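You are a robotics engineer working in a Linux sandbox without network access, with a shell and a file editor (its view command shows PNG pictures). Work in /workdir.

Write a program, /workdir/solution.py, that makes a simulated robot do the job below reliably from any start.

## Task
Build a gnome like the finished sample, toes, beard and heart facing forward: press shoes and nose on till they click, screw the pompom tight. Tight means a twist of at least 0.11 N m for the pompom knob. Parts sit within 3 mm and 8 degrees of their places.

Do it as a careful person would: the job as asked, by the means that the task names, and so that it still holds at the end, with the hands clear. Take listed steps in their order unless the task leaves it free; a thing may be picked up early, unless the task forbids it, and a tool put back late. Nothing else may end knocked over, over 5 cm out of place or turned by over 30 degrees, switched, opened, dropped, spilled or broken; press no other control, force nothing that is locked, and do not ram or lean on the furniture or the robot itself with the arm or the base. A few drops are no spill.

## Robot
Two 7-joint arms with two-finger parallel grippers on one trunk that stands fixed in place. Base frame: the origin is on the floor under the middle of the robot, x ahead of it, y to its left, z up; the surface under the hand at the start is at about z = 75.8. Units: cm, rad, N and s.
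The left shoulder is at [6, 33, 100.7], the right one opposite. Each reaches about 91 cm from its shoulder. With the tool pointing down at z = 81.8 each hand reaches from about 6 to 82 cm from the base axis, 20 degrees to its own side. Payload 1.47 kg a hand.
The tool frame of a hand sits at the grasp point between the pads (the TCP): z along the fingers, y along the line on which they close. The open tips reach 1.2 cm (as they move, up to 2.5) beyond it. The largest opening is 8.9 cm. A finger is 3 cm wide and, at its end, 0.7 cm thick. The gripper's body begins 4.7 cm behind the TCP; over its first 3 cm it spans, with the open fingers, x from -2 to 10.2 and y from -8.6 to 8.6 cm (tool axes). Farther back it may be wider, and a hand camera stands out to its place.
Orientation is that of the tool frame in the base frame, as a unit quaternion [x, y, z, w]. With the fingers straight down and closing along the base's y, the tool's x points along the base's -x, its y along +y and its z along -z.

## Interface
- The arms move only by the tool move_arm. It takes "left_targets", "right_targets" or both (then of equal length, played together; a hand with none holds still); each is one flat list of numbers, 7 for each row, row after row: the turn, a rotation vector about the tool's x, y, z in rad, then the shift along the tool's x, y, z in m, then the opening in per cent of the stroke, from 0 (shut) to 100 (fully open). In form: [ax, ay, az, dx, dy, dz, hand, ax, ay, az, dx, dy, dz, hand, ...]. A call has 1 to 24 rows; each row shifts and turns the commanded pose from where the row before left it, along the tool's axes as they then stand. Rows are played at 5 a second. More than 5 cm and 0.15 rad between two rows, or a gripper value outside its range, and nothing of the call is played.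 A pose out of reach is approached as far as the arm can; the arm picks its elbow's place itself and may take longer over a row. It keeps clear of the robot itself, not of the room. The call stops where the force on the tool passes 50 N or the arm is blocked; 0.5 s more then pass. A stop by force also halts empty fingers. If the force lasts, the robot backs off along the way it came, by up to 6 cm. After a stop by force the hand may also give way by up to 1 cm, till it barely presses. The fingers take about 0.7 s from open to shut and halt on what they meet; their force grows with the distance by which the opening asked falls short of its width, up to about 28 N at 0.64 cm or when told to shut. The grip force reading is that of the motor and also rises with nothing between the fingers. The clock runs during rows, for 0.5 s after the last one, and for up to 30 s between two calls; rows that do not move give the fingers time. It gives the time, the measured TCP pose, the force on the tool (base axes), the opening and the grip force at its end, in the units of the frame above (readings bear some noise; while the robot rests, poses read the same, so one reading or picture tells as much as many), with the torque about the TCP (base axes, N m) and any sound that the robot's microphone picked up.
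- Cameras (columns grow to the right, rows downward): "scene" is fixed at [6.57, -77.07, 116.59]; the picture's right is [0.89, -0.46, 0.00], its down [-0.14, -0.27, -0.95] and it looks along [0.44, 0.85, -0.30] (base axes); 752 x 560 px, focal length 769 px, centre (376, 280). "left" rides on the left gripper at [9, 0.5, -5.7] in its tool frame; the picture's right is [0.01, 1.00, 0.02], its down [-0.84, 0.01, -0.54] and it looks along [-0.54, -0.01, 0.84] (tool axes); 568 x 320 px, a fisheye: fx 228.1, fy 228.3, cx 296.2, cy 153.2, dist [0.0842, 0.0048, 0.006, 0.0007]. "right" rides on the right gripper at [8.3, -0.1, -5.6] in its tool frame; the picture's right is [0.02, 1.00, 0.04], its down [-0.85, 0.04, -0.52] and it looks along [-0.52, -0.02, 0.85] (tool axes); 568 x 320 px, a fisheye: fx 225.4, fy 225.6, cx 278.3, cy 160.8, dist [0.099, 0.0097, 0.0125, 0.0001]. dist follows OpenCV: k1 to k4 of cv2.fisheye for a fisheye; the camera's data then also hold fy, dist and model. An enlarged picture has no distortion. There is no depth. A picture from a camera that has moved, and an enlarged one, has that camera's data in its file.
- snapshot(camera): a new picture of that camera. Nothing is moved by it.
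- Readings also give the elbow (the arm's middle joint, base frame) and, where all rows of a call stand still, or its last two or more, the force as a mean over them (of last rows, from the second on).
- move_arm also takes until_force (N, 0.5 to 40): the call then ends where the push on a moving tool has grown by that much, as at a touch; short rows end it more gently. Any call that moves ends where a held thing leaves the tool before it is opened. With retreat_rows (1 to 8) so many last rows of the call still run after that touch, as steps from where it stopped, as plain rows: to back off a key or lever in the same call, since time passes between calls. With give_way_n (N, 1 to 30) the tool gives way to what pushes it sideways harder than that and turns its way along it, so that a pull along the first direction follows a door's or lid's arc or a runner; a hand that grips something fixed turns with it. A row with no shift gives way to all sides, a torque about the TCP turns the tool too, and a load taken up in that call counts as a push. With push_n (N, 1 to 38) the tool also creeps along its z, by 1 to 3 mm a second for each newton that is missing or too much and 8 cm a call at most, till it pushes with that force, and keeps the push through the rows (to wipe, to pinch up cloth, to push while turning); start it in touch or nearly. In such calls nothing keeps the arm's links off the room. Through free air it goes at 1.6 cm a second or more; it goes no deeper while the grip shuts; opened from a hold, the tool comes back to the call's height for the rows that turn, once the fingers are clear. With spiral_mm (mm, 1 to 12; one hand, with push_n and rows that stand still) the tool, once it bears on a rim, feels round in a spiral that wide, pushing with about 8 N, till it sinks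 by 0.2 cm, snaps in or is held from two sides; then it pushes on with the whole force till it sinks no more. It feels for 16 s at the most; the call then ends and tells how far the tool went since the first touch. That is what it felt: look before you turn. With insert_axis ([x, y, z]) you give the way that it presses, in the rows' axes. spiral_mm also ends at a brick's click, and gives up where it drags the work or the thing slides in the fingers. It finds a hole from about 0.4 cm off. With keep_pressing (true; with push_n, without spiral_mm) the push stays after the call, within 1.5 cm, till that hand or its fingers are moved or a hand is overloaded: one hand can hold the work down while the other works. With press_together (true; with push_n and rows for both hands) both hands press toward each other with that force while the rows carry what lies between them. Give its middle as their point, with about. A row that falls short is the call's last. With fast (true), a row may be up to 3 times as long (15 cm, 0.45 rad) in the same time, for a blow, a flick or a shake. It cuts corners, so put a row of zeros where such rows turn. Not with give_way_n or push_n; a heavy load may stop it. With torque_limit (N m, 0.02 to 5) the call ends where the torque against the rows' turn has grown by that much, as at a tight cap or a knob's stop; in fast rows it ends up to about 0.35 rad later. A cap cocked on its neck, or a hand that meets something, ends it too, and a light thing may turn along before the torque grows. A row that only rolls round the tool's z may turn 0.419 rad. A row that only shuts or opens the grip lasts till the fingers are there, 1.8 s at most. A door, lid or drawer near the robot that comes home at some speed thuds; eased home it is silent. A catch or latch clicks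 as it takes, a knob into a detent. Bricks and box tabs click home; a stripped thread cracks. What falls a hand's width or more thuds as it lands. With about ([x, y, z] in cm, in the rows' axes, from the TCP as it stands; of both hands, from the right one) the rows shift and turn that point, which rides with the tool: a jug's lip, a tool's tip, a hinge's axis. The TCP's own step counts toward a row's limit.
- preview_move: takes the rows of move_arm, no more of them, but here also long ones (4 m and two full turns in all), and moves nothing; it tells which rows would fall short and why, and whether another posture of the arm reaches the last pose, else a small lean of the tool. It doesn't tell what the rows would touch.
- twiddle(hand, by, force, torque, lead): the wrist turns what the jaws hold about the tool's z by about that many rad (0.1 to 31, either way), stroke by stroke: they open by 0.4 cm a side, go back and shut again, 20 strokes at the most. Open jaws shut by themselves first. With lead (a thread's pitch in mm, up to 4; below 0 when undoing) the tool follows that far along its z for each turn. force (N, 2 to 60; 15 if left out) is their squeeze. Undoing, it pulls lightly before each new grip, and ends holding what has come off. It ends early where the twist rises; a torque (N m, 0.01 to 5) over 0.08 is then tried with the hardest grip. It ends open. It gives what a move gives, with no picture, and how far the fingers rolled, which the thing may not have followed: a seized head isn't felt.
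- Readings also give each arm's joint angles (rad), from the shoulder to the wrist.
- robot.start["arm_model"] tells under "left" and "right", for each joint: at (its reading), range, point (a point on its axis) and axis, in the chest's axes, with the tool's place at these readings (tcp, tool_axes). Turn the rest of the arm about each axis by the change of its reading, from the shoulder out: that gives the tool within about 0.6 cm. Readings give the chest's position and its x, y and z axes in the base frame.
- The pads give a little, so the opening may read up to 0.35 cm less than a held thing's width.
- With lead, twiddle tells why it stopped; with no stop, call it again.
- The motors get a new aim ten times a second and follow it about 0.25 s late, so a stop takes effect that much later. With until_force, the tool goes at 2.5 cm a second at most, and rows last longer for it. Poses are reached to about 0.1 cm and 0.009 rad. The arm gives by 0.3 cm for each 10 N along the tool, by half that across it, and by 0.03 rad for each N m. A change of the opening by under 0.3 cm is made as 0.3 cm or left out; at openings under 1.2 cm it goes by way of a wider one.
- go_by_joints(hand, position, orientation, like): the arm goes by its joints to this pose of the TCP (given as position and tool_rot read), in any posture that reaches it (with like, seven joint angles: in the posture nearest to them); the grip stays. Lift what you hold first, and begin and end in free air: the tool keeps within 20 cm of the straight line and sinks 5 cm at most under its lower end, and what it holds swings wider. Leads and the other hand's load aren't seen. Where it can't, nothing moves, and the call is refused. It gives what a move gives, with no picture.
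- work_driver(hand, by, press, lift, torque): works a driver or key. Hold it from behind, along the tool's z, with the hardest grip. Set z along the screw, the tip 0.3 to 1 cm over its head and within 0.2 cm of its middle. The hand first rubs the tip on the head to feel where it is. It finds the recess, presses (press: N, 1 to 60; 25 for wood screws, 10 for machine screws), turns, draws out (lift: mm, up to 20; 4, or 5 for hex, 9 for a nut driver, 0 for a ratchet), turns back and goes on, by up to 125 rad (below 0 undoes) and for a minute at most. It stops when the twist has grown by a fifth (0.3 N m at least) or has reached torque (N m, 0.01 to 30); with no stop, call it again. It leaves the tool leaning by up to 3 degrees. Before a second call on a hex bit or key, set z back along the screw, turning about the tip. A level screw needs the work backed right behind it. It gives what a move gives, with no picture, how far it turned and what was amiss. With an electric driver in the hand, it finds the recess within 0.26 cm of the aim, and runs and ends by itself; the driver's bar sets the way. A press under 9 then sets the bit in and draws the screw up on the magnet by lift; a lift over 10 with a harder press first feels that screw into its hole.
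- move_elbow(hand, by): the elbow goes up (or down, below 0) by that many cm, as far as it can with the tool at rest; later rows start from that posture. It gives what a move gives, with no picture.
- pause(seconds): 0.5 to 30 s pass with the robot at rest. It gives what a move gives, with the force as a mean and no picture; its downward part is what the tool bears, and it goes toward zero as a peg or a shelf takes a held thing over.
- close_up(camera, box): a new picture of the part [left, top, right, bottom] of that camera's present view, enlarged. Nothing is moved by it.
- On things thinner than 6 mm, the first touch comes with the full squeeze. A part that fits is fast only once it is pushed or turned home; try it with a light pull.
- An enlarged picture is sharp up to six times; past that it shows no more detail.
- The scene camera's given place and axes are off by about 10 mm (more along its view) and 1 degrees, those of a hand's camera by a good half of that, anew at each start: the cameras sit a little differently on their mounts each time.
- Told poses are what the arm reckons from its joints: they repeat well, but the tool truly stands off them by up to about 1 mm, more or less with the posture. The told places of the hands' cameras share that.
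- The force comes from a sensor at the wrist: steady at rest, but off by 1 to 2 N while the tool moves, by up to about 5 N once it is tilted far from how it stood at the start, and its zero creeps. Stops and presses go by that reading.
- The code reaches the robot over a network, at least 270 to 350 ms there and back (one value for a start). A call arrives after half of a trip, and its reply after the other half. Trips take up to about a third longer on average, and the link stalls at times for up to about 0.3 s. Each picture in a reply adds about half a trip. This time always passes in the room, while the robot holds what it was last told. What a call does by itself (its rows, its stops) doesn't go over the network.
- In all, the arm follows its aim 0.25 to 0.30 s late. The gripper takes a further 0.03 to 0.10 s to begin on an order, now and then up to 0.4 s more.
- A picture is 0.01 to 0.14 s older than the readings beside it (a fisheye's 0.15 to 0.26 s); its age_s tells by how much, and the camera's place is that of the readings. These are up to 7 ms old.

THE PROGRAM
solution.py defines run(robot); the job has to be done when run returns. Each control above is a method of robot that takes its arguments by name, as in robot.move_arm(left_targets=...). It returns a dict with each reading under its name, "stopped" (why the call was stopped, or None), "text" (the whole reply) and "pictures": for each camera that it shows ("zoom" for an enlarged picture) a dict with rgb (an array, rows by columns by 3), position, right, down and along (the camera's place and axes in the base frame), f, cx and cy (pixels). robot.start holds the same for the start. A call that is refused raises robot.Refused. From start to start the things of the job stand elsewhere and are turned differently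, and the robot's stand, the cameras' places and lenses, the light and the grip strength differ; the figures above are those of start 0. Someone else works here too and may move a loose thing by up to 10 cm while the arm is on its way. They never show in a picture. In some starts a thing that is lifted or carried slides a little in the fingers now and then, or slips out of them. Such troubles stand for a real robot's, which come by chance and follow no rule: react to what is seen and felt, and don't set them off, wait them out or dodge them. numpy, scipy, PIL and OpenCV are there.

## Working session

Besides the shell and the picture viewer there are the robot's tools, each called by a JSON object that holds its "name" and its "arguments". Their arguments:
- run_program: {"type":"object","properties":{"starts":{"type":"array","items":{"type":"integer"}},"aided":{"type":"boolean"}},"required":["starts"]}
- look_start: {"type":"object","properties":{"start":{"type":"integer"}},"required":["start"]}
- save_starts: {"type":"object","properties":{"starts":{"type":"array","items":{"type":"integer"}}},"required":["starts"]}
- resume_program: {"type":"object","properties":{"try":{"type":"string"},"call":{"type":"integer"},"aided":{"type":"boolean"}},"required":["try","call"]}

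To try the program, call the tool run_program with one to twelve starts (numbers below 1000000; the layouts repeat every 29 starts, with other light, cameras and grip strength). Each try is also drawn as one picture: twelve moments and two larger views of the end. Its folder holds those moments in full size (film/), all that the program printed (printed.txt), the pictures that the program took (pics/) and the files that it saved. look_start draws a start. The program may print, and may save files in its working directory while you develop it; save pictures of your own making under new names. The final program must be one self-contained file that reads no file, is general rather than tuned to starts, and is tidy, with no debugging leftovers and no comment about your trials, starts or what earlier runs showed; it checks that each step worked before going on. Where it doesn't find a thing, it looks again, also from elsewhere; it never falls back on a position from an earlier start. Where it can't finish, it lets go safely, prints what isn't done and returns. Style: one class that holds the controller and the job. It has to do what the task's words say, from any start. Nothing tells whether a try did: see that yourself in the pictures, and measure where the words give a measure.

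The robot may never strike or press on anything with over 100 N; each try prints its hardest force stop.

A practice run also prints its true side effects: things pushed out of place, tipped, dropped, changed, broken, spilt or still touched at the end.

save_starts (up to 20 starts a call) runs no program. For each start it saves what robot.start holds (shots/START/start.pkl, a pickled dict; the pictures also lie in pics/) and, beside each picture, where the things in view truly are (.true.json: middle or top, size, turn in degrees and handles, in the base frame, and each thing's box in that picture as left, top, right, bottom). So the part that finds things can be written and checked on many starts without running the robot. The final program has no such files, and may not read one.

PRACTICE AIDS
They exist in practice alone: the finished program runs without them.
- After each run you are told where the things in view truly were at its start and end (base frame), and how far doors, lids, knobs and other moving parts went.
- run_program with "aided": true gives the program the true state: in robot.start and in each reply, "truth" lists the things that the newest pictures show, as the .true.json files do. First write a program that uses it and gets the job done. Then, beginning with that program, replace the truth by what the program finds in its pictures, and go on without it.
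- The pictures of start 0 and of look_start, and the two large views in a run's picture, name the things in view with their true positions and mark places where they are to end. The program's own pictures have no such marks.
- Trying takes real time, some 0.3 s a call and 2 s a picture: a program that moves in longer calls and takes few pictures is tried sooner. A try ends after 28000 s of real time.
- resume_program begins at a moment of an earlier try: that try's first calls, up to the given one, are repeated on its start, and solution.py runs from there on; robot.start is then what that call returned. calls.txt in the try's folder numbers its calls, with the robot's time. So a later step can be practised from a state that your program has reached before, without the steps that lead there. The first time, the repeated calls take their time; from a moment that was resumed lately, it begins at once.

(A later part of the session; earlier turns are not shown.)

```bash
cd /workdir; ls; ls -la dev; wc -l dev/*.py; cat dev/aid.py dev/rundev.py dev/mk.sh dev/lg.sh dev/ld.py dev/ed.py
```

```text
all.txt
dev
lib_truth.py
mont.py
pics
runs
shots
solution.py
start0
total 160
drwxr-xr-x 3 agent agent  4096 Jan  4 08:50 .
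drwxr-xr-x 7 agent agent  4096 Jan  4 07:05 ..
-rw-r--r-- 1 agent agent  6085 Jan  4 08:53 aid.py
-rw-r--r-- 1 agent agent 10876 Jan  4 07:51 core.py
-rw-r--r-- 1 agent agent  6294 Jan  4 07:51 det.py
-rw-r--r-- 1 agent agent   279 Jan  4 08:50 ed.py
-rw-r--r-- 1 agent agent  5760 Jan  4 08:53 geo.py
-rw-r--r-- 1 agent agent 43009 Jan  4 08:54 job.py
-rw-r--r-- 1 agent agent  3764 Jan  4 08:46 ld.py
-rwxr-xr-x 1 agent agent   311 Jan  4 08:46 lg.sh
-rw-r--r-- 1 agent agent   933 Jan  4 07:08 mini.py
-rwxr-xr-x 1 agent agent    89 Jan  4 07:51 mk.sh
-rw-r--r-- 1 agent agent  3804 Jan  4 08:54 mock.py
drwxr-xr-x 2 agent agent  4096 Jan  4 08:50 old
-rw-r--r-- 1 agent agent   126 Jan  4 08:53 rundev.py
-rw-r--r-- 1 agent agent  1605 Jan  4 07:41 t_col.py
-rw-r--r-- 1 agent agent  1702 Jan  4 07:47 t_det.py
-rw-r--r-- 1 agent agent   653 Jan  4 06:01 t_meet.py
-rw-r--r-- 1 agent agent  1079 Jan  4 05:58 t_plan.py
-rw-r--r-- 1 agent agent   616 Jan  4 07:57 t_route.py
-rw-r--r-- 1 agent agent  2821 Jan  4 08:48 t_shape.py
-rw-r--r-- 1 agent agent   816 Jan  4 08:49 t_shape2.py
-rw-r--r-- 1 agent agent 10490 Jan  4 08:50 vis.py
    95 dev/aid.py
   216 dev/core.py
   100 dev/det.py
     4 dev/ed.py
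   102 dev/geo.py
   794 dev/job.py
    60 dev/ld.py
    16 dev/mini.py
    59 dev/mock.py
     5 dev/rundev.py
    23 dev/t_col.py
    22 dev/t_det.py
    11 dev/t_meet.py
    17 dev/t_plan.py
    11 dev/t_route.py
    38 dev/t_shape.py
    13 dev/t_shape2.py
   171 dev/vis.py
  1757 total
import pickle,time,traceback
np.set_printoptions(suppress=True,linewidth=200,precision=2)
def column(xy,z0,z1,r):
    return lathe(*[(0.01,z1),(r,z1),(r,z0)],at=frame((*xy,0)),sides=int(8+r*8))
KEYS={'log slice base':'base','gnome body':'body','gnome beard':'beard','gnome hat':'hat','heart pick':'heart','gnome shoe':'shoe','gnome nose':'nose','pompom knob':'pompom','finished sample gnome':'sample','drying stand':'stand','sample sign':'sign'}
def truth_poses(T):
    out={}
    for t in T:
        key=KEYS.get(t['name'])
        if key is None or 'size' not in t: continue
        if key=='shoe': key='shoe2' if 'shoe1' in out else 'shoe1'
        p=frame((*t['centre'][:2],t['foot_top_z'][0]),yawed(t['yaw']-90))
        if key[:4]=='shoe': p=p@frame((-0.65,0,0))
        if key=='beard': p=p@frame((-0.6,0,4.3))
        if key=='heart': p=frame(t['centre'],p[:3,:3]@ALONG_X)@frame((0,0,-5.95))
        out[key]=p
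    return out

class Dev(GnomeBuilder):
    def __init__(self,robot):
        self.log,self.pics,self.fits,self.n,self.marks,self.ids=[],[],[],0,[],[]
        self.out=open('log.txt','w'); self.truth=None
        super().__init__(robot)
    def say(self,*a): print('#%d t%.0f'%(self.n,self.state['t']),*a,file=self.out,flush=True)
    def call(self,control,**a):
        self.n+=1; stopped=super().call(control,**a); r=self.state
        self.log.append((self.n,control,a,{k:v for k,v in r.items() if k not in('pictures','text','truth')}))
        extra=[l[:110] for l in r['text'].split('\n') if l.strip() and not l.startswith(('stops so far','t:','left_','right_','chest','left joints','right joints'))]
        if extra:
            h=a.get('hand') or ('left' if 'left_targets' in a else 'right'); self.show(h,'   '+control[:4],extra)
        return stopped
    def show(self,h,tag='',extra=()):
        r=self.state
        self.say(tag,h[0],np.array(r[h+'_position']),'F',r[h+'_contact_force'],'tw %.2f'%self.twist(h),'w',r[h+'_grip_width'],*extra)
    def picture(self,hand,middle,half):
        zoom=self.robot.close_up
        class R:
            def close_up(_,**a): r=zoom(**a); self.truth=r.get('truth'); return r
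        robot,self.robot=self.robot,R()
        try: v=super().picture(hand,middle,half)
        finally: self.robot=robot
        self.n+=1; self.ids.append(v.rgb)
        self.pics.append(dict(jpg=cv2.imencode('.jpg',v.rgb[...,::-1],[1,92])[1],pose=v.pose,f=v.f,centre=v.centre,tag='#%d'%self.n,hand=hand,tool={h:self.tool(h) for h in HANDS},width={h:self.width(h) for h in HANDS},fixed=hand in self.fix,truth=self.truth))
        return v
    def against(self,name,pose):
        P=[p for n,p in truth_poses(self.truth or []).items() if kind(n)==kind(name)]
        T=[t for t in self.truth or [] if KEYS.get(t['name'])==kind(name) and 'size' in t]
        if not T: return ''
        c=carry(pose,CENTRES[kind(name)]); t=min(T,key=lambda t:np.linalg.norm(c-t['centre']))
        return 'err %s'%(c-t['centre']).round(1)+(' %.0f'%((yaw_of(pose)-t['yaw']+270)%360-180) if SYMMETRY[kind(name)]<3 else '')
    def refine(self,name,views,spread,about,swell=0.0):
        before=self.pose(name); f=super().refine(name,views,spread,about,swell)
        idx=[[k for k,p in enumerate(self.ids) if p is v.rgb][0] for v in views]
        self.fits.append(dict(name=name,idx=idx,before=before,fit=tuple(f),spread=spread,about=about,swell=swell,poses={n:self.pose(n) for n in THINGS},family=self.family(name)))
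        d=inverse(before)@f.pose
        self.say('  fit%d'%(len(self.fits)-1),name,self.parent[name],f.pose[:3,3].round(2),'%.1f'%yaw_of(f.pose),'d',d[:3,3].round(2),np.degrees(turn_of(d[:3,:3])).round(1),'sup %.2f len %.0f'%f[2:],self.against(name,f.pose))
        return f
    def identify(self,name,views):
        super().identify(name,views); self.say('  found',name,self.pose(name)[:3,3],'%.0f'%yaw_of(self.pose(name)),'up',self.pose(name)[2,:3])
    def tour(self,hand,ahead):
        v=super().tour(hand,ahead); self.say('  tour',hand,'edge %.0f table %.2f'%(self.edge[hand],self.table)); return v
    def feed(self,hand,goal,limit,step=0.2):
        k=len(self.log); p0=self.tool(hand)[:3,3]; f0=self.force(hand); ax=unit((goal-self.aim[hand])[:3,3])
        push=super().feed(hand,goal,limit,step)
        self.say('  feed',' '.join('%.2f:%.0f'%((r[hand+'_position']-p0)@ax,(f0-r[hand+'_contact_force'])@ax) for *_,r in self.log[k:]),*['h %.2f'%self.height(n) for n in self.load(hand)[:1]])
        return push
    def spin(self,hand,angle,**o):
        s=super().spin(hand,angle,**o)
        if angle>0: self.show(hand,'  spin %.2f'%angle)
        return s
    def mark(self,what):
        self.say('==',what)
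        self.marks.append((self.n,pickle.dumps({k:getattr(self,k) for k in 'aim exit opening lens mount fix edge table floor parent local clutter bench stand swell clicks clicked done'.split() if k!='lens'})))
    def install(self,name):
        self.mark(name)
        try: super().install(name)
        except Trouble as e: self.say('!!',e); raise
    surveys=0
    def survey(self):
        self.surveys+=1
        if self.surveys>4: raise SystemError('too many surveys')
        super().survey()
    def squeeze(self): self.say('-- squeeze'); return super().squeeze()
    def grip(self,hand,opening):
        w=super().grip(hand,opening)
        if opening==0 and w>.2: self.show(hand,'  grip',['G',self.state[hand+'_grasp_force'],'tilt %.0f'%np.degrees(np.arcsin(-self.tool(hand)[2,0]))])
        return w
    def clear_hands(self):
        try: super().clear_hands()
        except Trouble as e: self.say('!! clear',e); raise
    def set_down(self,name,takes):
        self.say('-- set down',name); super().set_down(name,takes)
    def save(self):
        pickle.dump({'pics':self.pics,'log':self.log,'truth':self.robot.start.get('truth'),'fix':self.fix,'mount':self.mount,'fits':self.fits,'marks':self.marks},open('data.pkl','wb'))
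CENTRES={'base':(0,0,10.72),'sample':(0,0,11.5),'body':(0,0,3.3),'hat':(0,0,4.4),'beard':(.55,0,-.85),'heart':(0,0,5.95),'shoe':(.65,0,1.05),'nose':(0,0,1),'pompom':(0,0,1.4)}
def run(robot):
    c=Dev(robot)
    try: c.build()
    except SystemError as e: print(e)
    finally: c.say('end'); c.save()
#!/bin/sh
cd /workdir/dev; cat core.py vis.py geo.py det.py job.py "$@" > ../solution.py
#!/bin/sh
# compact log: lg.sh run start
sed -e 's/stops so far: [0-9]*, the hardest at [0-9]* N//' /workdir/runs/$(printf %03d $1)_start$2/log.txt | grep -vE '^#[0-9]+ t[0-9]+ +(move|go_b) .* w [0-9.]+ *$' | grep -v ' found ' | sed -e 's/  */ /g; s/-0\. /0 /g; s/0\. /0 /g; s/\[ /[/g; s/ \]/]/g' | cut -c1-170
import sys,pickle,glob; sys.path.insert(0,'/workdir')
exec(compile(''.join(open(f'/workdir/dev/{f}.py').read() for f in 'core vis geo det job aid'.split()),'/workdir/solution.py','exec'))
from mont import mont
def load(run,start='*'):
    d=pickle.load(open(glob.glob(f'/workdir/runs/{int(run):03d}_start{start}/data.pkl')[0],'rb'))
    for p in d['pics']:
        pose=p['pose'] if p['fixed'] or p['hand'] not in d['fix'] else p['pose']@d['fix'][p['hand']]
        p['view']=View(cv2.imdecode(p['jpg'],1)[...,::-1].copy(),pose,p['f'],p['centre'],[b for h in HANDS for b in hand_blockers(p['tool'][h],p['width'][h])])
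    return d
def show(ims,out='a',cols=4,h=None,labels=None):
    o=[]
    for k,im in enumerate(ims):
        im=np.ascontiguousarray(im[...,::-1]).copy()
        if labels is not None: cv2.putText(im,str(labels[k]),(4,22),0,0.7,(0,255,0),2)
        o.append(im)
    mont(o,f'/workdir/pics/{out}.png',cols,h)
def bright(im,gain): return (255*(im/255.)**(1/gain)).astype(np.uint8)
def showp(P,idx,out='a',cols=4,h=None,gain=1):
    show([bright(P[i]['view'].rgb,gain) for i in idx],out,cols,h,[f"{i} {P[i]['tag']}" for i in idx])
def rect(view,o,a,b,ra,rb,ppc=30,grid=1.0,gain=1.0):
    u=np.arange(ra[0],ra[1],1/ppc); v=np.arange(rb[1],rb[0],-1/ppc)
    X=np.array(o)+u[None,:,None]*np.array(a)+v[:,None,None]*np.array(b)
    uv=project(view,X).astype(np.float32)
    im=bright(cv2.remap(view.rgb,uv[...,0],uv[...,1],cv2.INTER_CUBIC),gain)
    if grid:
        ov=im.copy()
        for k in np.arange(np.ceil(ra[0]/grid),ra[1]/grid):
            x=int(round((k*grid-ra[0])*ppc)); cv2.line(ov,(x,0),(x,len(v)),(0,255,255) if k else (255,0,0),1)
        for k in np.arange(np.ceil(rb[0]/grid),rb[1]/grid):
            y=int(round((rb[1]-k*grid)*ppc)); cv2.line(ov,(0,y),(len(u),y),(0,255,255) if k else (255,0,0),1)
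        im=cv2.addWeighted(im,0.75,ov,0.25,0)
        st=max(1,int(np.ceil(34/(ppc*grid))))
        for k in np.arange(np.ceil(ra[0]/grid),ra[1]/grid):
            if k%st==0: cv2.putText(im,'%g'%round(k*grid,2),(int((k*grid-ra[0])*ppc)-6,len(v)-4),0,0.4,(255,255,0),1)
        for k in np.arange(np.ceil(rb[0]/grid),rb[1]/grid):
            if k%st==0: cv2.putText(im,'%g'%round(k*grid,2),(0,int((rb[1]-k*grid)*ppc)+4),0,0.4,(255,255,0),1)
    return im
def fit_case(d,k):
    """shape and covered views of logged fit k"""
    f=d['fits'][k]; P=f['poses']; back=inverse(P[f['name']])
    shape=[moved(p,back@P[n]) for n in f['family'] for p in SHAPES[kind(n)]]
    oth=[moved(p,P[n]) for n in P if n not in f['family'] and not np.allclose(P[n],NOWHERE) for p in SHAPES[kind(n)]+BULK.get(n,[])]
    return f,shape,[d['pics'][i]['view']._replace(covers=d['pics'][i]['view'].covers+oth) for i in f['idx']]
def drawn(view,shape,poses,gain=1.5):
    im=bright(view.rgb,gain).copy()
    for pose,col in zip(poses,[(0,255,0),(255,0,255),(0,255,255)]):
        for p in project(view,seen_outline(view,[moved(q,pose) for q in shape],0.12)[0]):
            cv2.circle(im,tuple(np.rint(p*16).astype(int).tolist()),16,col,-1,cv2.LINE_AA,4)
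    return im
def showf(d,ks,out='a',cols=4,h=None,gain=1.5):
    ims,lab=[],[]
    for k in ks:
        f,shape,views=fit_case(d,k)
        for v,i in zip(views,f['idx']): ims.append(drawn(v,shape,[f['fit'][0]],gain)); lab.append(f"f{k} {d['pics'][i]['tag']}")
    show(ims,out,cols,h,lab)
def calls(d,a,b):
    for n,c,arg,r in d['log']:
        if a<=n<=b:
            h=arg.get('hand') or ('left' if 'left_targets' in arg else 'right'); R=Rotation.from_quat(r[h+'_tool_rot']).as_matrix()
            print(n,'t%.0f'%r['t'],c[:4],h[0],np.array(r[h+'_position']),'z',R[:,2].round(2),'F',r[h+'_contact_force'],'w',r[h+'_grip_width'],r[h+'_grasp_force'],r.get('heard') or '',(r['stopped'] or '')[:50])
def sub(f,a,b,n=1):
    s=open(f).read(); assert s.count(a)>=1,(f,a); assert n!=1 or s.count(a)==1,(f,a,s.count(a)); open(f,'w').write(s.replace(a,b))
def between(f,a,b,new):
    s=open(f).read(); i=s.index(a); j=s.index(b,i) if b else len(s); open(f,'w').write(s[:i]+new+s[j:])
```

```bash
cd /workdir/dev; cat core.py vis.py
```

```text
"""Builds the gnome: finds the parts with the hand cameras, fits them one by one and checks each."""
from collections import namedtuple
from functools import lru_cache
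from itertools import product

import cv2
import numpy as np
from scipy import ndimage
from scipy.sparse import coo_matrix
from scipy.sparse.csgraph import connected_components
from scipy.spatial import ConvexHull, cKDTree
from scipy.spatial.transform import Rotation

HANDS = ("left", "right")
OTHER = {"left": "right", "right": "left"}
UP = np.array([0.0, 0.0, 1.0])
rad = np.radians

def unit(v):
    v = np.asarray(v, float)
    return v / np.maximum(np.linalg.norm(v, axis=-1, keepdims=True), 1e-12)

def turn(vector):
    return Rotation.from_rotvec(vector).as_matrix()

def turn_of(matrix):
    return Rotation.from_matrix(matrix).as_rotvec()

def frame(position=(0, 0, 0), rotation=np.eye(3)):
    pose = np.eye(4)
    pose[:3, :3], pose[:3, 3] = rotation, position
    return pose

def shifted(pose, shift):
    return frame(shift) @ pose

def carry(pose, points):
    return np.asarray(points, float) @ pose[:3, :3].T + pose[:3, 3]

inverse = np.linalg.inv

def yawed(degrees):
    return turn([0, 0, rad(degrees)])

def yaw_of(pose):
    return np.degrees(np.arctan2(pose[1, 0], pose[0, 0]))

def pointing(heading, tilt=0.0, roll=0.0):
    return yawed(heading) @ turn([rad(roll), 0, 0]) @ turn([0, -rad(tilt), 0]) @ np.diag([-1.0, 1.0, -1.0])

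def cross(a, b):
    return a[..., [1, 2, 0]] * b[..., [2, 0, 1]] - a[..., [2, 0, 1]] * b[..., [1, 2, 0]]

Arm = namedtuple("Arm", "at low high points axes tool side")

def read_arm(start, hand):
    model, chest = start["arm_model"][hand], np.array(start["chest position"])
    limits = np.array(model["range"])
    axes = Rotation.from_matrix(np.array(model["tool_axes"]).T).as_matrix()
    return Arm(np.array(model["at"]), limits[:, 0], limits[:, 1], model["point"] + chest, unit(model["axis"]),
               frame(model["tcp"] + chest, axes), 1 if hand == "left" else -1)

def forward(arm, joints):
    joints = np.atleast_2d(joints)
    count = len(joints)
    rotation, shift = np.tile(np.eye(3), (count, 1, 1)), np.zeros((count, 3))
    points, axes = np.empty((count, 7, 3)), np.empty((count, 7, 3))
    for j in range(7):
        points[:, j], axes[:, j] = rotation @ arm.points[j] + shift, rotation @ arm.axes[j]
        skew, angle = np.cross(np.eye(3), arm.axes[j]), (joints[:, j] - arm.at[j])[:, None, None]
        rotation = rotation @ (np.eye(3) + np.sin(angle) * skew + (1 - np.cos(angle)) * (skew @ skew))
        shift = points[:, j] - rotation @ arm.points[j]
    tool = np.tile(np.eye(4), (count, 1, 1))
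    tool[:, :3, :3], tool[:, :3, 3] = rotation @ arm.tool[:3, :3], rotation @ arm.tool[:3, 3] + shift
    return tool, points, axes

def solve_joints(arm, goals, joints, steps=30, relax=0.0):
    joints = np.array(joints, float)
    for step in range(steps + 1):
        tool, points, axes = forward(arm, joints)
        error = np.hstack([(goals[:, :3, 3] - tool[:, :3, 3]) / 30,
                           turn_of(goals[:, :3, :3] @ tool[:, :3, :3].transpose(0, 2, 1))])
        miss = np.linalg.norm(error, axis=1)
        if step == steps:
            return joints, miss < 0.002
        jacobian = np.concatenate([cross(axes, tool[:, None, :3, 3] - points) / 30, axes], 2).transpose(0, 2, 1)
        drift = np.zeros_like(joints)
        if step < steps - 6:
            drift = relax * (np.maximum(arm.low + 0.5 - joints, 0) - np.maximum(joints - arm.high + 0.5, 0))
            drift[:, 2] -= 0.5 * relax * joints[:, 2]
            drift[:, 4] -= 0.1 * relax * joints[:, 4]
        gram = jacobian @ jacobian.transpose(0, 2, 1) + (0.0005 + 0.05 * miss)[:, None, None] * np.eye(6)
        wanted = error[..., None] - jacobian @ drift[..., None]
        change = drift + (jacobian.transpose(0, 2, 1) @ np.linalg.solve(gram, wanted))[..., 0]
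        change /= np.maximum(np.abs(change).max(1, keepdims=True) / 0.5, 1)
        joints = np.clip(joints + change, arm.low + 0.02, arm.high - 0.02)

def comfort(arm, joints):
    """How far a posture is from joint limits and from the stretched arm, in rad."""
    return np.minimum(np.minimum(joints - arm.low, arm.high - joints).min(-1), joints[..., 3] - 0.4)

def posture_for(arm, goals):
    """Elbow-up joint angles for each tool pose, and whether they reach it."""
    wrist = goals[:, :3, 3] - 24.7 * goals[:, :3, 2] - arm.points[0]
    joints = np.tile([0.0, 0.0, 0.0, 1.7, 0.0, 1.2, 0.0], (len(goals), 1))
    joints[:, 0] = -arm.side * np.arctan2(wrist[:, 1], wrist[:, 0])
    twist = forward(arm, joints)[0][:, :3, :3].transpose(0, 2, 1) @ goals[:, :3, :3]
    joints[:, 6] = -arm.side * np.arctan2(twist[:, 1, 0] - twist[:, 0, 1], twist[:, 0, 0] + twist[:, 1, 1])
    endless = arm._replace(low=np.r_[arm.low[:6], -99], high=np.r_[arm.high[:6], 99])
    joints = solve_joints(endless, goals, joints, 14, 0.5)[0]
    joints[:, 6] = (joints[:, 6] + np.pi) % (2 * np.pi) - np.pi
    return solve_joints(arm, goals, joints, 22, 0.6)

def fingertip(opening):
    """How far the fingertips reach beyond the TCP at this opening."""
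    return np.sqrt(5.5 ** 2 - (opening / 2 - 0.894) ** 2) - 3.0

def hand_boxes(opening):
    """The hand as rounded boxes in the tool frame: centre, half sizes, radius."""
    tip, y = fingertip(opening), opening / 2
    boxes = [(0, 0, -7, 1.4, 4.4, 1.5, 0.8), (0, 0, -10.5, 1.9, 4.2, 1.5, 1), (0, 0, -14, 1.7, 3, 1.5, 2),
             (-4.4, 0, -10, 1.25, 1.4, 2, 0), (9.2, 0, -8.2, 0.2, 0.4, 0.2, 1.6), (6, 0, -10.7, 2, 0.3, 1, 0.5)]
    for side in (-1, 1):
        boxes += [(0, side * (y + 0.33), tip - 1.9, 1.5, 0.33, 1.9, 0), (0, side * (y + 0.9), tip - 2.9, 0.85, 0.4, 2, 0),
                  (0, side * (y + 1), tip - 5.2, 0.7, 0.2, 0.6, 0.7), (0, side * (4.2 + 0.62 * y), -5.4 - 0.4 * y, 0.1, 0.8, 0.8, 0.8)]
    return np.array(boxes)

def arm_balls(tool, points, axes, side):
    """The arm's links as balls (x, y, z, radius), the wrist's first."""
    flange = [tool[:, :3, 3] - back * tool[:, :3, 2] for back in (17.5, 21, 24.7, 27)]
    centres = flange + [(flange[2] + points[:, 5]) / 2] + [points[:, 5] + side * k * axes[:, 4] for k in range(0, 31, 5)]
    centres += [points[:, 3], (points[:, 3] + points[:, 1]) / 2, points[:, 1], points[:, 1] - 11 * UP, points[:, 1] - 22 * UP]
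    radii = [4.6, 4.3, 4.3, 4.3, 5.5] + [6] * 7 + [8] * 5
    return np.concatenate([np.stack(centres, 1), np.tile(radii, (len(tool), 1))[..., None]], 2)

def ball_gap(first, second):
    """The least gap between each set of balls in `first` and the balls in `second`."""
    gap = np.linalg.norm(first[:, :, None, :3] - second[..., None, :, :3], axis=-1)
    return (gap - first[:, :, None, 3] - second[..., None, :, 3]).min((1, 2), initial=99)

View = namedtuple("View", "rgb pose f centre covers", defaults=[()])

def project(view, points):
    local = (np.asarray(points, float) - view.pose[:3, 3]) @ view.pose[:3, :3]
    return local[..., :2] / np.maximum(local[..., 2:], 1e-3) * view.f + view.centre

def rays(view, pixels):
    flat = (np.asarray(pixels, float) - view.centre) / view.f
    return unit(np.concatenate([flat, np.ones(flat.shape[:-1] + (1,))], -1) @ view.pose[:3, :3].T)

def told_pose(picture):
    axes = np.array([picture["right"], picture["down"], picture["along"]]).T
    return frame(picture["position"], Rotation.from_matrix(axes).as_matrix())

def nudge(values):
    return frame(values[3:6], turn(values[:3]))

def meet(origins, directions, track, count):
    """The point nearest to each bundle of rays."""
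    across = np.eye(3) - directions[:, :, None] * directions[:, None, :]
    lhs, rhs = np.tile(1e-9 * np.eye(3), (count, 1, 1)), np.zeros((count, 3, 1))
    np.add.at(lhs, track, across)
    np.add.at(rhs, track, across @ origins[..., None])
    return np.linalg.solve(lhs, rhs)[..., 0]

def feature_tracks(views, table):
    sift = cv2.SIFT_create(1200, contrastThreshold=0.02, enable_precise_upscale=True)
    found = []
    for view in views:
        keys, codes = sift.detectAndCompute(cv2.cvtColor(view.rgb, cv2.COLOR_RGB2GRAY), None)
        found.append((np.array([k.pt for k in keys]).reshape(-1, 2), codes))
    first = np.cumsum([0] + [len(pixels) for pixels, _ in found])
    owner = np.repeat(np.arange(len(views)), np.diff(first))
    pixels = np.vstack([pixels for pixels, _ in found])
    sight = np.vstack([rays(view, pixels) for view, (pixels, _) in zip(views, found)])
    origin = np.array([view.pose[:3, 3] for view in views])[owner]
    reach = (table - origin[:, 2]) / np.minimum(sight[:, 2], -1e-3)
    ground = origin + reach[:, None] * sight
    links = []
    for i in range(len(views)):
        for j in range(i):
            if min(len(found[i][0]), len(found[j][0])) < 2:
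                continue
            pairs = cv2.BFMatcher().knnMatch(found[i][1], found[j][1], k=2)
            links += [(first[i] + a.queryIdx, first[j] + a.trainIdx) for a, b in pairs if a.distance < 0.75 * b.distance]
    links = np.array(links).reshape(-1, 2)
    links = links[(np.linalg.norm(ground[links[:, 0]] - ground[links[:, 1]], axis=1) < 4) & (reach[links].max(1) < 90)]
    graph = coo_matrix((np.ones(len(links)), links.T), shape=(len(owner),) * 2)
    label = connected_components(graph, directed=False)[1]
    size = np.bincount(label)
    distinct = np.bincount(np.unique(label * len(views) + owner) // len(views))
    keep = ((size >= 2) & (size == distinct))[label]
    return owner[keep], pixels[keep], np.unique(label[keep], return_inverse=True)[1]

def calibrate(views, table):
    owner, pixels, track = feature_tracks(views, table)
    count = track.max() + 1
    focal, centre = np.array([v.f for v in views])[owner], np.array([v.centre for v in views])[owner]
    local = unit(np.c_[(pixels - centre) / focal[:, None], np.ones(len(owner))])
    spread = np.r_[[0.01] * 3, [0.5] * 3, np.tile([0.0007] * 3 + [0.04] * 3, len(views))]
    def misses(x):
        change = (x * spread).reshape(-1, 6)
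        poses = np.array([v.pose @ nudge(change[0]) @ nudge(c) for v, c in zip(views, change[1:])])[owner]
        sight = (poses[:, :3, :3] @ local[..., None])[..., 0]
        points = meet(poses[:, :3, 3], sight, track, count)
        return (unit(points[track] - poses[:, :3, 3]) - sight) * focal[:, None], points
    x = np.zeros(len(spread))
    for scale in (8, 4, 2, 1, 0.6, 0.5, 0.5):
        miss = misses(x)[0]
        worst = np.zeros(count)
        np.maximum.at(worst, track, np.linalg.norm(miss, axis=1))
        weight = (1 / (1 + (worst / scale) ** 2) / max(scale, 0.5))[track, None]
        slope = np.array([((misses(x + 1e-3 * e)[0] - miss) * weight).ravel() / 1e-3 for e in np.eye(len(x))])
        x -= np.linalg.solve(slope @ slope.T + np.eye(len(x)), slope @ (miss * weight).ravel() + x)
    return nudge(x[:6] * spread[:6]), misses(x)[1][worst < 1]

Piece = namedtuple("Piece", "points planes centre radius")

def convex(*clouds):
    points = np.vstack(clouds)
    centre = (points.min(0) + points.max(0)) / 2
    return Piece(points, np.unique(ConvexHull(points).equations.round(4), axis=0), centre, np.linalg.norm(points - centre, axis=1).max())

def moved(piece, pose):
    return Piece(carry(pose, piece.points), piece.planes @ inverse(pose), carry(pose, piece.centre), piece.radius)

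def lathe(*profile, at=np.eye(4), sides=36):
    """Points on a solid turned about z; the profile lists (radius, height)."""
    rings = np.vstack([np.linspace(a, b, 2 + int(np.hypot(*np.subtract(b, a)) / 0.8))[:-1] for a, b in zip(profile, profile[1:])] + [profile[-1]])
    angles = np.linspace(0, 2 * np.pi, sides, endpoint=False)
    return carry(at, np.stack(np.broadcast_arrays(rings[:, :1] * np.cos(angles), rings[:, :1] * np.sin(angles), rings[:, 1:]), -1).reshape(-1, 3))

def turned(*profile, **options):
    return convex(lathe(*profile, **options))

def disc(radius, height, **options):
    return turned((radius, height - 0.005), (radius, height + 0.005), **options)

def bead(radius, middle):
    angles = np.linspace(np.arccos(middle / radius), np.pi - 0.05, 14)
    return turned(*zip(radius * np.sin(angles), middle - radius * np.cos(angles)))

def block(centre, half):
    return convex(np.array(list(np.ndindex(2, 2, 2))) * 2 * np.asarray(half) - half + centre)

def strand(degrees):
    length = 4.35 - 2.75 * abs(degrees) / 60
    rings = [(2.85, 0.35, 0.2), (3.35, -0.6, 0.42), (3.4, -0.55 * length, 0.4), (3.25, -length, 0.08)]
    return convex(*[lathe((size, z), at=frame(rotation=yawed(degrees)) @ frame((out, 0, 0)), sides=8) for out, z, size in rings])

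def lobe(side):
    edge = [(0, 8.25), (1.15, 9.5), (1.62, 10), (1.92, 10.5), (2, 10.9), (1.85, 11.4), (1.5, 11.75), (1.05, 11.87), (0.5, 11.7), (0.2, 11.4), (-0.1, 10.85), (-0.1, 8.5)]
    return convex([(x, side * y, z) for x in (-0.6, 0.6) for y, z in edge])

ALONG_X = turn([0, np.pi / 2, 0])
PEGS = {"shoe1": frame((4.6, 2.0, 2.2)), "shoe2": frame((4.6, -2.0, 2.2))}
SOCKET = frame((1.02, 5.6, 0))
TOE = frame((1.49, 0, 0))
SHAPES = {
    "base": [turned((0.395, 2.2), (0.395, 20.2)), turned((0.37, 20.2), (0.39, 21.25), (0.3, 21.4)), disc(0.31, 2.2, at=SOCKET),
             *[turned((0.3, 0), (0.3, 0.72), (0.18, 0.9), at=peg) for peg in PEGS.values()]],
    "shoe": [turned((1.16, 0), (1.25, 0.2), (1.25, 1.1), (1.09, 1.6), (0.69, 1.95), (0.02, 2.1)),
             turned((0.9, 0), (1.04, 0.19), (1.05, 0.8), (0.8, 1.3), at=TOE), disc(0.8, 1.3, at=TOE)],
    "nose": [bead(1.095, 0.9)],
    "pompom": [bead(1.495, 1.3)],
    "body": [turned((2.4, 0), (2.7, 0.5), (2.8, 2), (2.8, 4.5), (2.68, 5.95), (2.35, 6.6)), disc(2.35, 6.6), disc(0.46, 6.6)],
    "hat": [turned((2.8, 0), (2.9, 0.1), (2.9, 1.45)), turned((2.88, 1.45), (0.95, 8.6), (0.8, 8.8)), disc(0.8, 8.8), disc(0.46, 8.8)],
    "beard": [turned((2.6, 0), (2.8, 0.2), (2.8, 2.4), (2.6, 2.6)), disc(0.46, 2.6),
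              turned((0.3, 3.1), (0.3, 3.72), (0.18, 3.9), at=frame((0, 0, 1.4), ALONG_X)),
              turned((0.63, 2.7), (0.63, 3.1), at=frame((0, 0, 1.4), ALONG_X)), *map(strand, range(-60, 61, 12))],
    "heart": [turned((0.2, 0), (0.3, 0.15), (0.3, 8.5)), lobe(-1), lobe(1)],
}
SEATS = {**PEGS, "body": frame((0, 0, 2.2)), "nose": frame((3.1, 0, 1.4), ALONG_X), "beard": frame((0, 0, 8.8)),
         "heart": SOCKET @ frame((0, 0, 0.65)), "hat": frame((0, 0, 11.4)), "pompom": frame((0, 0, 20.2))}
ENTRIES = {"shoe": 0.9, "nose": 0.9, "heart": 1.55, **{name: 21.4 - SEATS[name][2, 3] for name in ("body", "beard", "hat", "pompom")}}
SYMMETRY = {"base": 1, "sample": 1, "shoe": 1, "beard": 1, "heart": 2, "body": 24, "hat": 24, "nose": 24, "pompom": 24}
SHAPES["sample"] = [moved(piece, SEATS[name]) for name in ("hat", "pompom", "heart") for piece in SHAPES[name]]

def outline(view, points, spacing):
    """Points along the silhouette of a convex cloud, and their outward normals."""
    eye = view.pose[:3, 3]
    points = points[(points - eye) @ view.pose[:3, 2] > 3]
    if len(points) < 4:
        return np.zeros((0, 3)), np.zeros((0, 3))
    corners = points[cv2.convexHull(project(view, points).astype(np.float32), returnPoints=False)[:, 0]]
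    edges = np.roll(corners, -1, 0) - corners
    normals = cross(edges, unit(corners - eye))
    gone = np.r_[0, np.cumsum(np.linalg.norm(normals, axis=1))]
    place = np.interp(np.arange(spacing / 2, gone[-1], spacing), gone, np.arange(len(gone)))
    edge = place.astype(int)
    return corners[edge] + (place - edge)[:, None] * edges[edge], unit(normals[edge])

def hidden(eye, points, pieces, slack=0.3):
    """Whether any of the pieces stands between the eye and each point, or holds the point."""
    sight, covered = points - eye, np.zeros(len(points), bool)
    distance = np.linalg.norm(sight, axis=1)
    for piece in pieces:
        offset = piece.centre - eye
        near = ~covered & (offset @ offset - (sight @ offset / distance) ** 2 < piece.radius ** 2)
        if near.any():
            rate, room = sight[near] @ piece.planes[:, :3].T, -(piece.planes[:, :3] @ eye + piece.planes[:, 3])
            share = room / np.where(np.abs(rate) < 1e-9, 1e-9, rate)
            enter, leave = np.where(rate < 0, share, 0).max(1), np.where(rate >= 0, share, np.inf).min(1)
            covered[near] = (enter < leave) & (enter < 1 - slack / distance[near]) | ((rate - room).max(1) < -0.03)
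    return covered

def inside(view, pixels, border=3):
    return ((pixels > border) & (pixels < np.array(view.rgb.shape[1::-1]) - 1 - border)).all(-1)

def seen_outline(view, pieces, spacing=0.08):
    """The visible outline of the pieces: points and normals."""
    eye, found = view.pose[:3, 3], []
    for piece in pieces:
        points, normals = outline(view, piece.points, spacing)
        keep = inside(view, project(view, points))
        for margin in (-0.06, 0.06):
            keep[keep] = ~hidden(eye, (points + margin * normals)[keep], [other for other in pieces if other is not piece] + list(view.covers))
        found.append(np.hstack([points, normals])[keep])
    return np.hsplit(np.vstack(found), 2)

def sample(image, pixels):
    pixels = pixels.astype(np.float32)
    return cv2.remap(image, pixels[..., 0], pixels[..., 1], cv2.INTER_LINEAR, borderMode=cv2.BORDER_REPLICATE)

def edge_strength(view, points, normals, reach):
    """How strong an edge lies at each of 41 steps across the outline, from -reach to reach."""
    if not len(points):
        return np.zeros((0, 41))
    along = cross(normals, unit(points - view.pose[:3, 3]))
    lines = points[:, None] + np.linspace(-1.05, 1.05, 43)[:, None] * reach * normals[:, None]
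    image = cv2.GaussianBlur(view.rgb.astype(np.float32), (0, 0), 0.8)
    colours = np.mean([sample(image, project(view, lines + side * along[:, None])) for side in (-0.03, 0, 0.03)], 0)
    pixels = view.f * reach / 10 / np.linalg.norm(points - view.pose[:3, 3], axis=1, keepdims=True)
    return np.linalg.norm(colours[:, 2:] - colours[:, :-2], axis=2) / np.minimum(pixels / 0.6, 1)

Fit = namedtuple("Fit", "pose swell support length")

def fit_pose(shape, pose, views, spread, about=None, swell=0.0, debug=None):
    """Fits a part's outline to the edges in the views.

    `spread` is the prior uncertainty of the turn (3) and shift (3) in the frame `about`, and of the outline's swell."""
    about = pose if about is None else about
    spread, x, chance = np.array(spread, float), np.zeros(7), np.random.default_rng(0)
    def placed(x):
        return about @ nudge(x * spread) @ inverse(about) @ pose
    reach = np.clip(2.5 * max(spread[3:6].max(), 2 * spread[:3].max()), 0.3, 2.0)
    for reach in [*np.geomspace(reach, 0.25, 3), 0.2, 0.2, 0.2]:
        slopes, strengths, keep = [], [], []
        for view in views:
            points, normals = seen_outline(view, [moved(piece, placed(x)) for piece in shape])
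            points = points + (swell + x[6] * spread[6]) * normals
            strengths.append(edge_strength(view, points, normals, reach))
            lever, push = points - carry(about, (x * spread)[3:6]), normals @ about[:3, :3]
            slopes.append(np.c_[cross(lever @ about[:3, :3], push), push, np.ones(len(points))] * spread)
            keep.append((points, normals))
        if sum(map(len, slopes)) < 10:
            return Fit(pose, swell, 0.0, 0.0)
        slope, strength = np.vstack(slopes), np.vstack(strengths)
        rows, steps = np.arange(len(slope)), np.linspace(-reach, reach, 41)
        if reach > 0.21:
            merit = strength / (strength + 15)
            merit = cv2.GaussianBlur(merit - merit.mean(1, keepdims=True), (5, 1), 1.0)
            middle, scatter = np.zeros(7), np.linalg.inv(np.eye(7) + slope.T @ slope / len(slope) / (reach / 3) ** 2)
            for _ in range(5):
                tries = np.vstack([middle, chance.multivariate_normal(middle, scatter, 300)])
                columns = np.clip(np.rint(20 + tries @ slope.T * 20 / reach), 0, 40).astype(int)
                best = tries[np.argsort(0.3 * ((x + tries) ** 2).sum(1) - merit[rows, columns].sum(1))[:20]]
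                middle, scatter = best[:8].mean(0), np.cov(best.T) + 0.1 * scatter
            x = x + middle
            continue
        peaks = np.pad((strength[:, 1:-1] >= strength[:, :-2]) & (strength[:, 1:-1] > strength[:, 2:]), ((0, 0), (1, 1)))
        peak = np.clip((peaks * strength / (strength + 15) * np.exp(-0.5 * (steps / 0.08) ** 2)).argmax(1), 1, 39)
        before, top, after = (strength[rows, peak + k] for k in (-1, 0, 1))
        offset = steps[peak] + reach / 20 * np.clip(0.5 * (after - before) / np.maximum(2 * top - before - after, 1e-6), -0.5, 0.5)
        change = np.zeros(7)
        for _ in range(4):
            miss = offset - slope @ change
            weight = 150 * top ** 2 / (top ** 2 + 5 ** 2) / (1 + (miss / 0.04) ** 2) ** 2
            change = np.linalg.solve(slope.T * weight @ slope + np.eye(7), slope.T @ (weight * offset) - x)
        x = x + change
    good = (np.abs(miss) < 0.06) & (top > 4)
    if debug is not None: debug.update(keep=keep, miss=miss, top=top, good=good, x=x, sd=np.sqrt(np.diag(np.linalg.inv(slope.T * weight @ slope + np.eye(7))))*spread)
    return Fit(placed(x), swell + x[6] * spread[6], good.mean(), 0.08 * good.sum())

def hand_blockers(tool, opening):
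    return [moved(block(box[:3], box[3:6] + box[6] + 0.08), tool) for box in hand_boxes(opening)[6:]]
```

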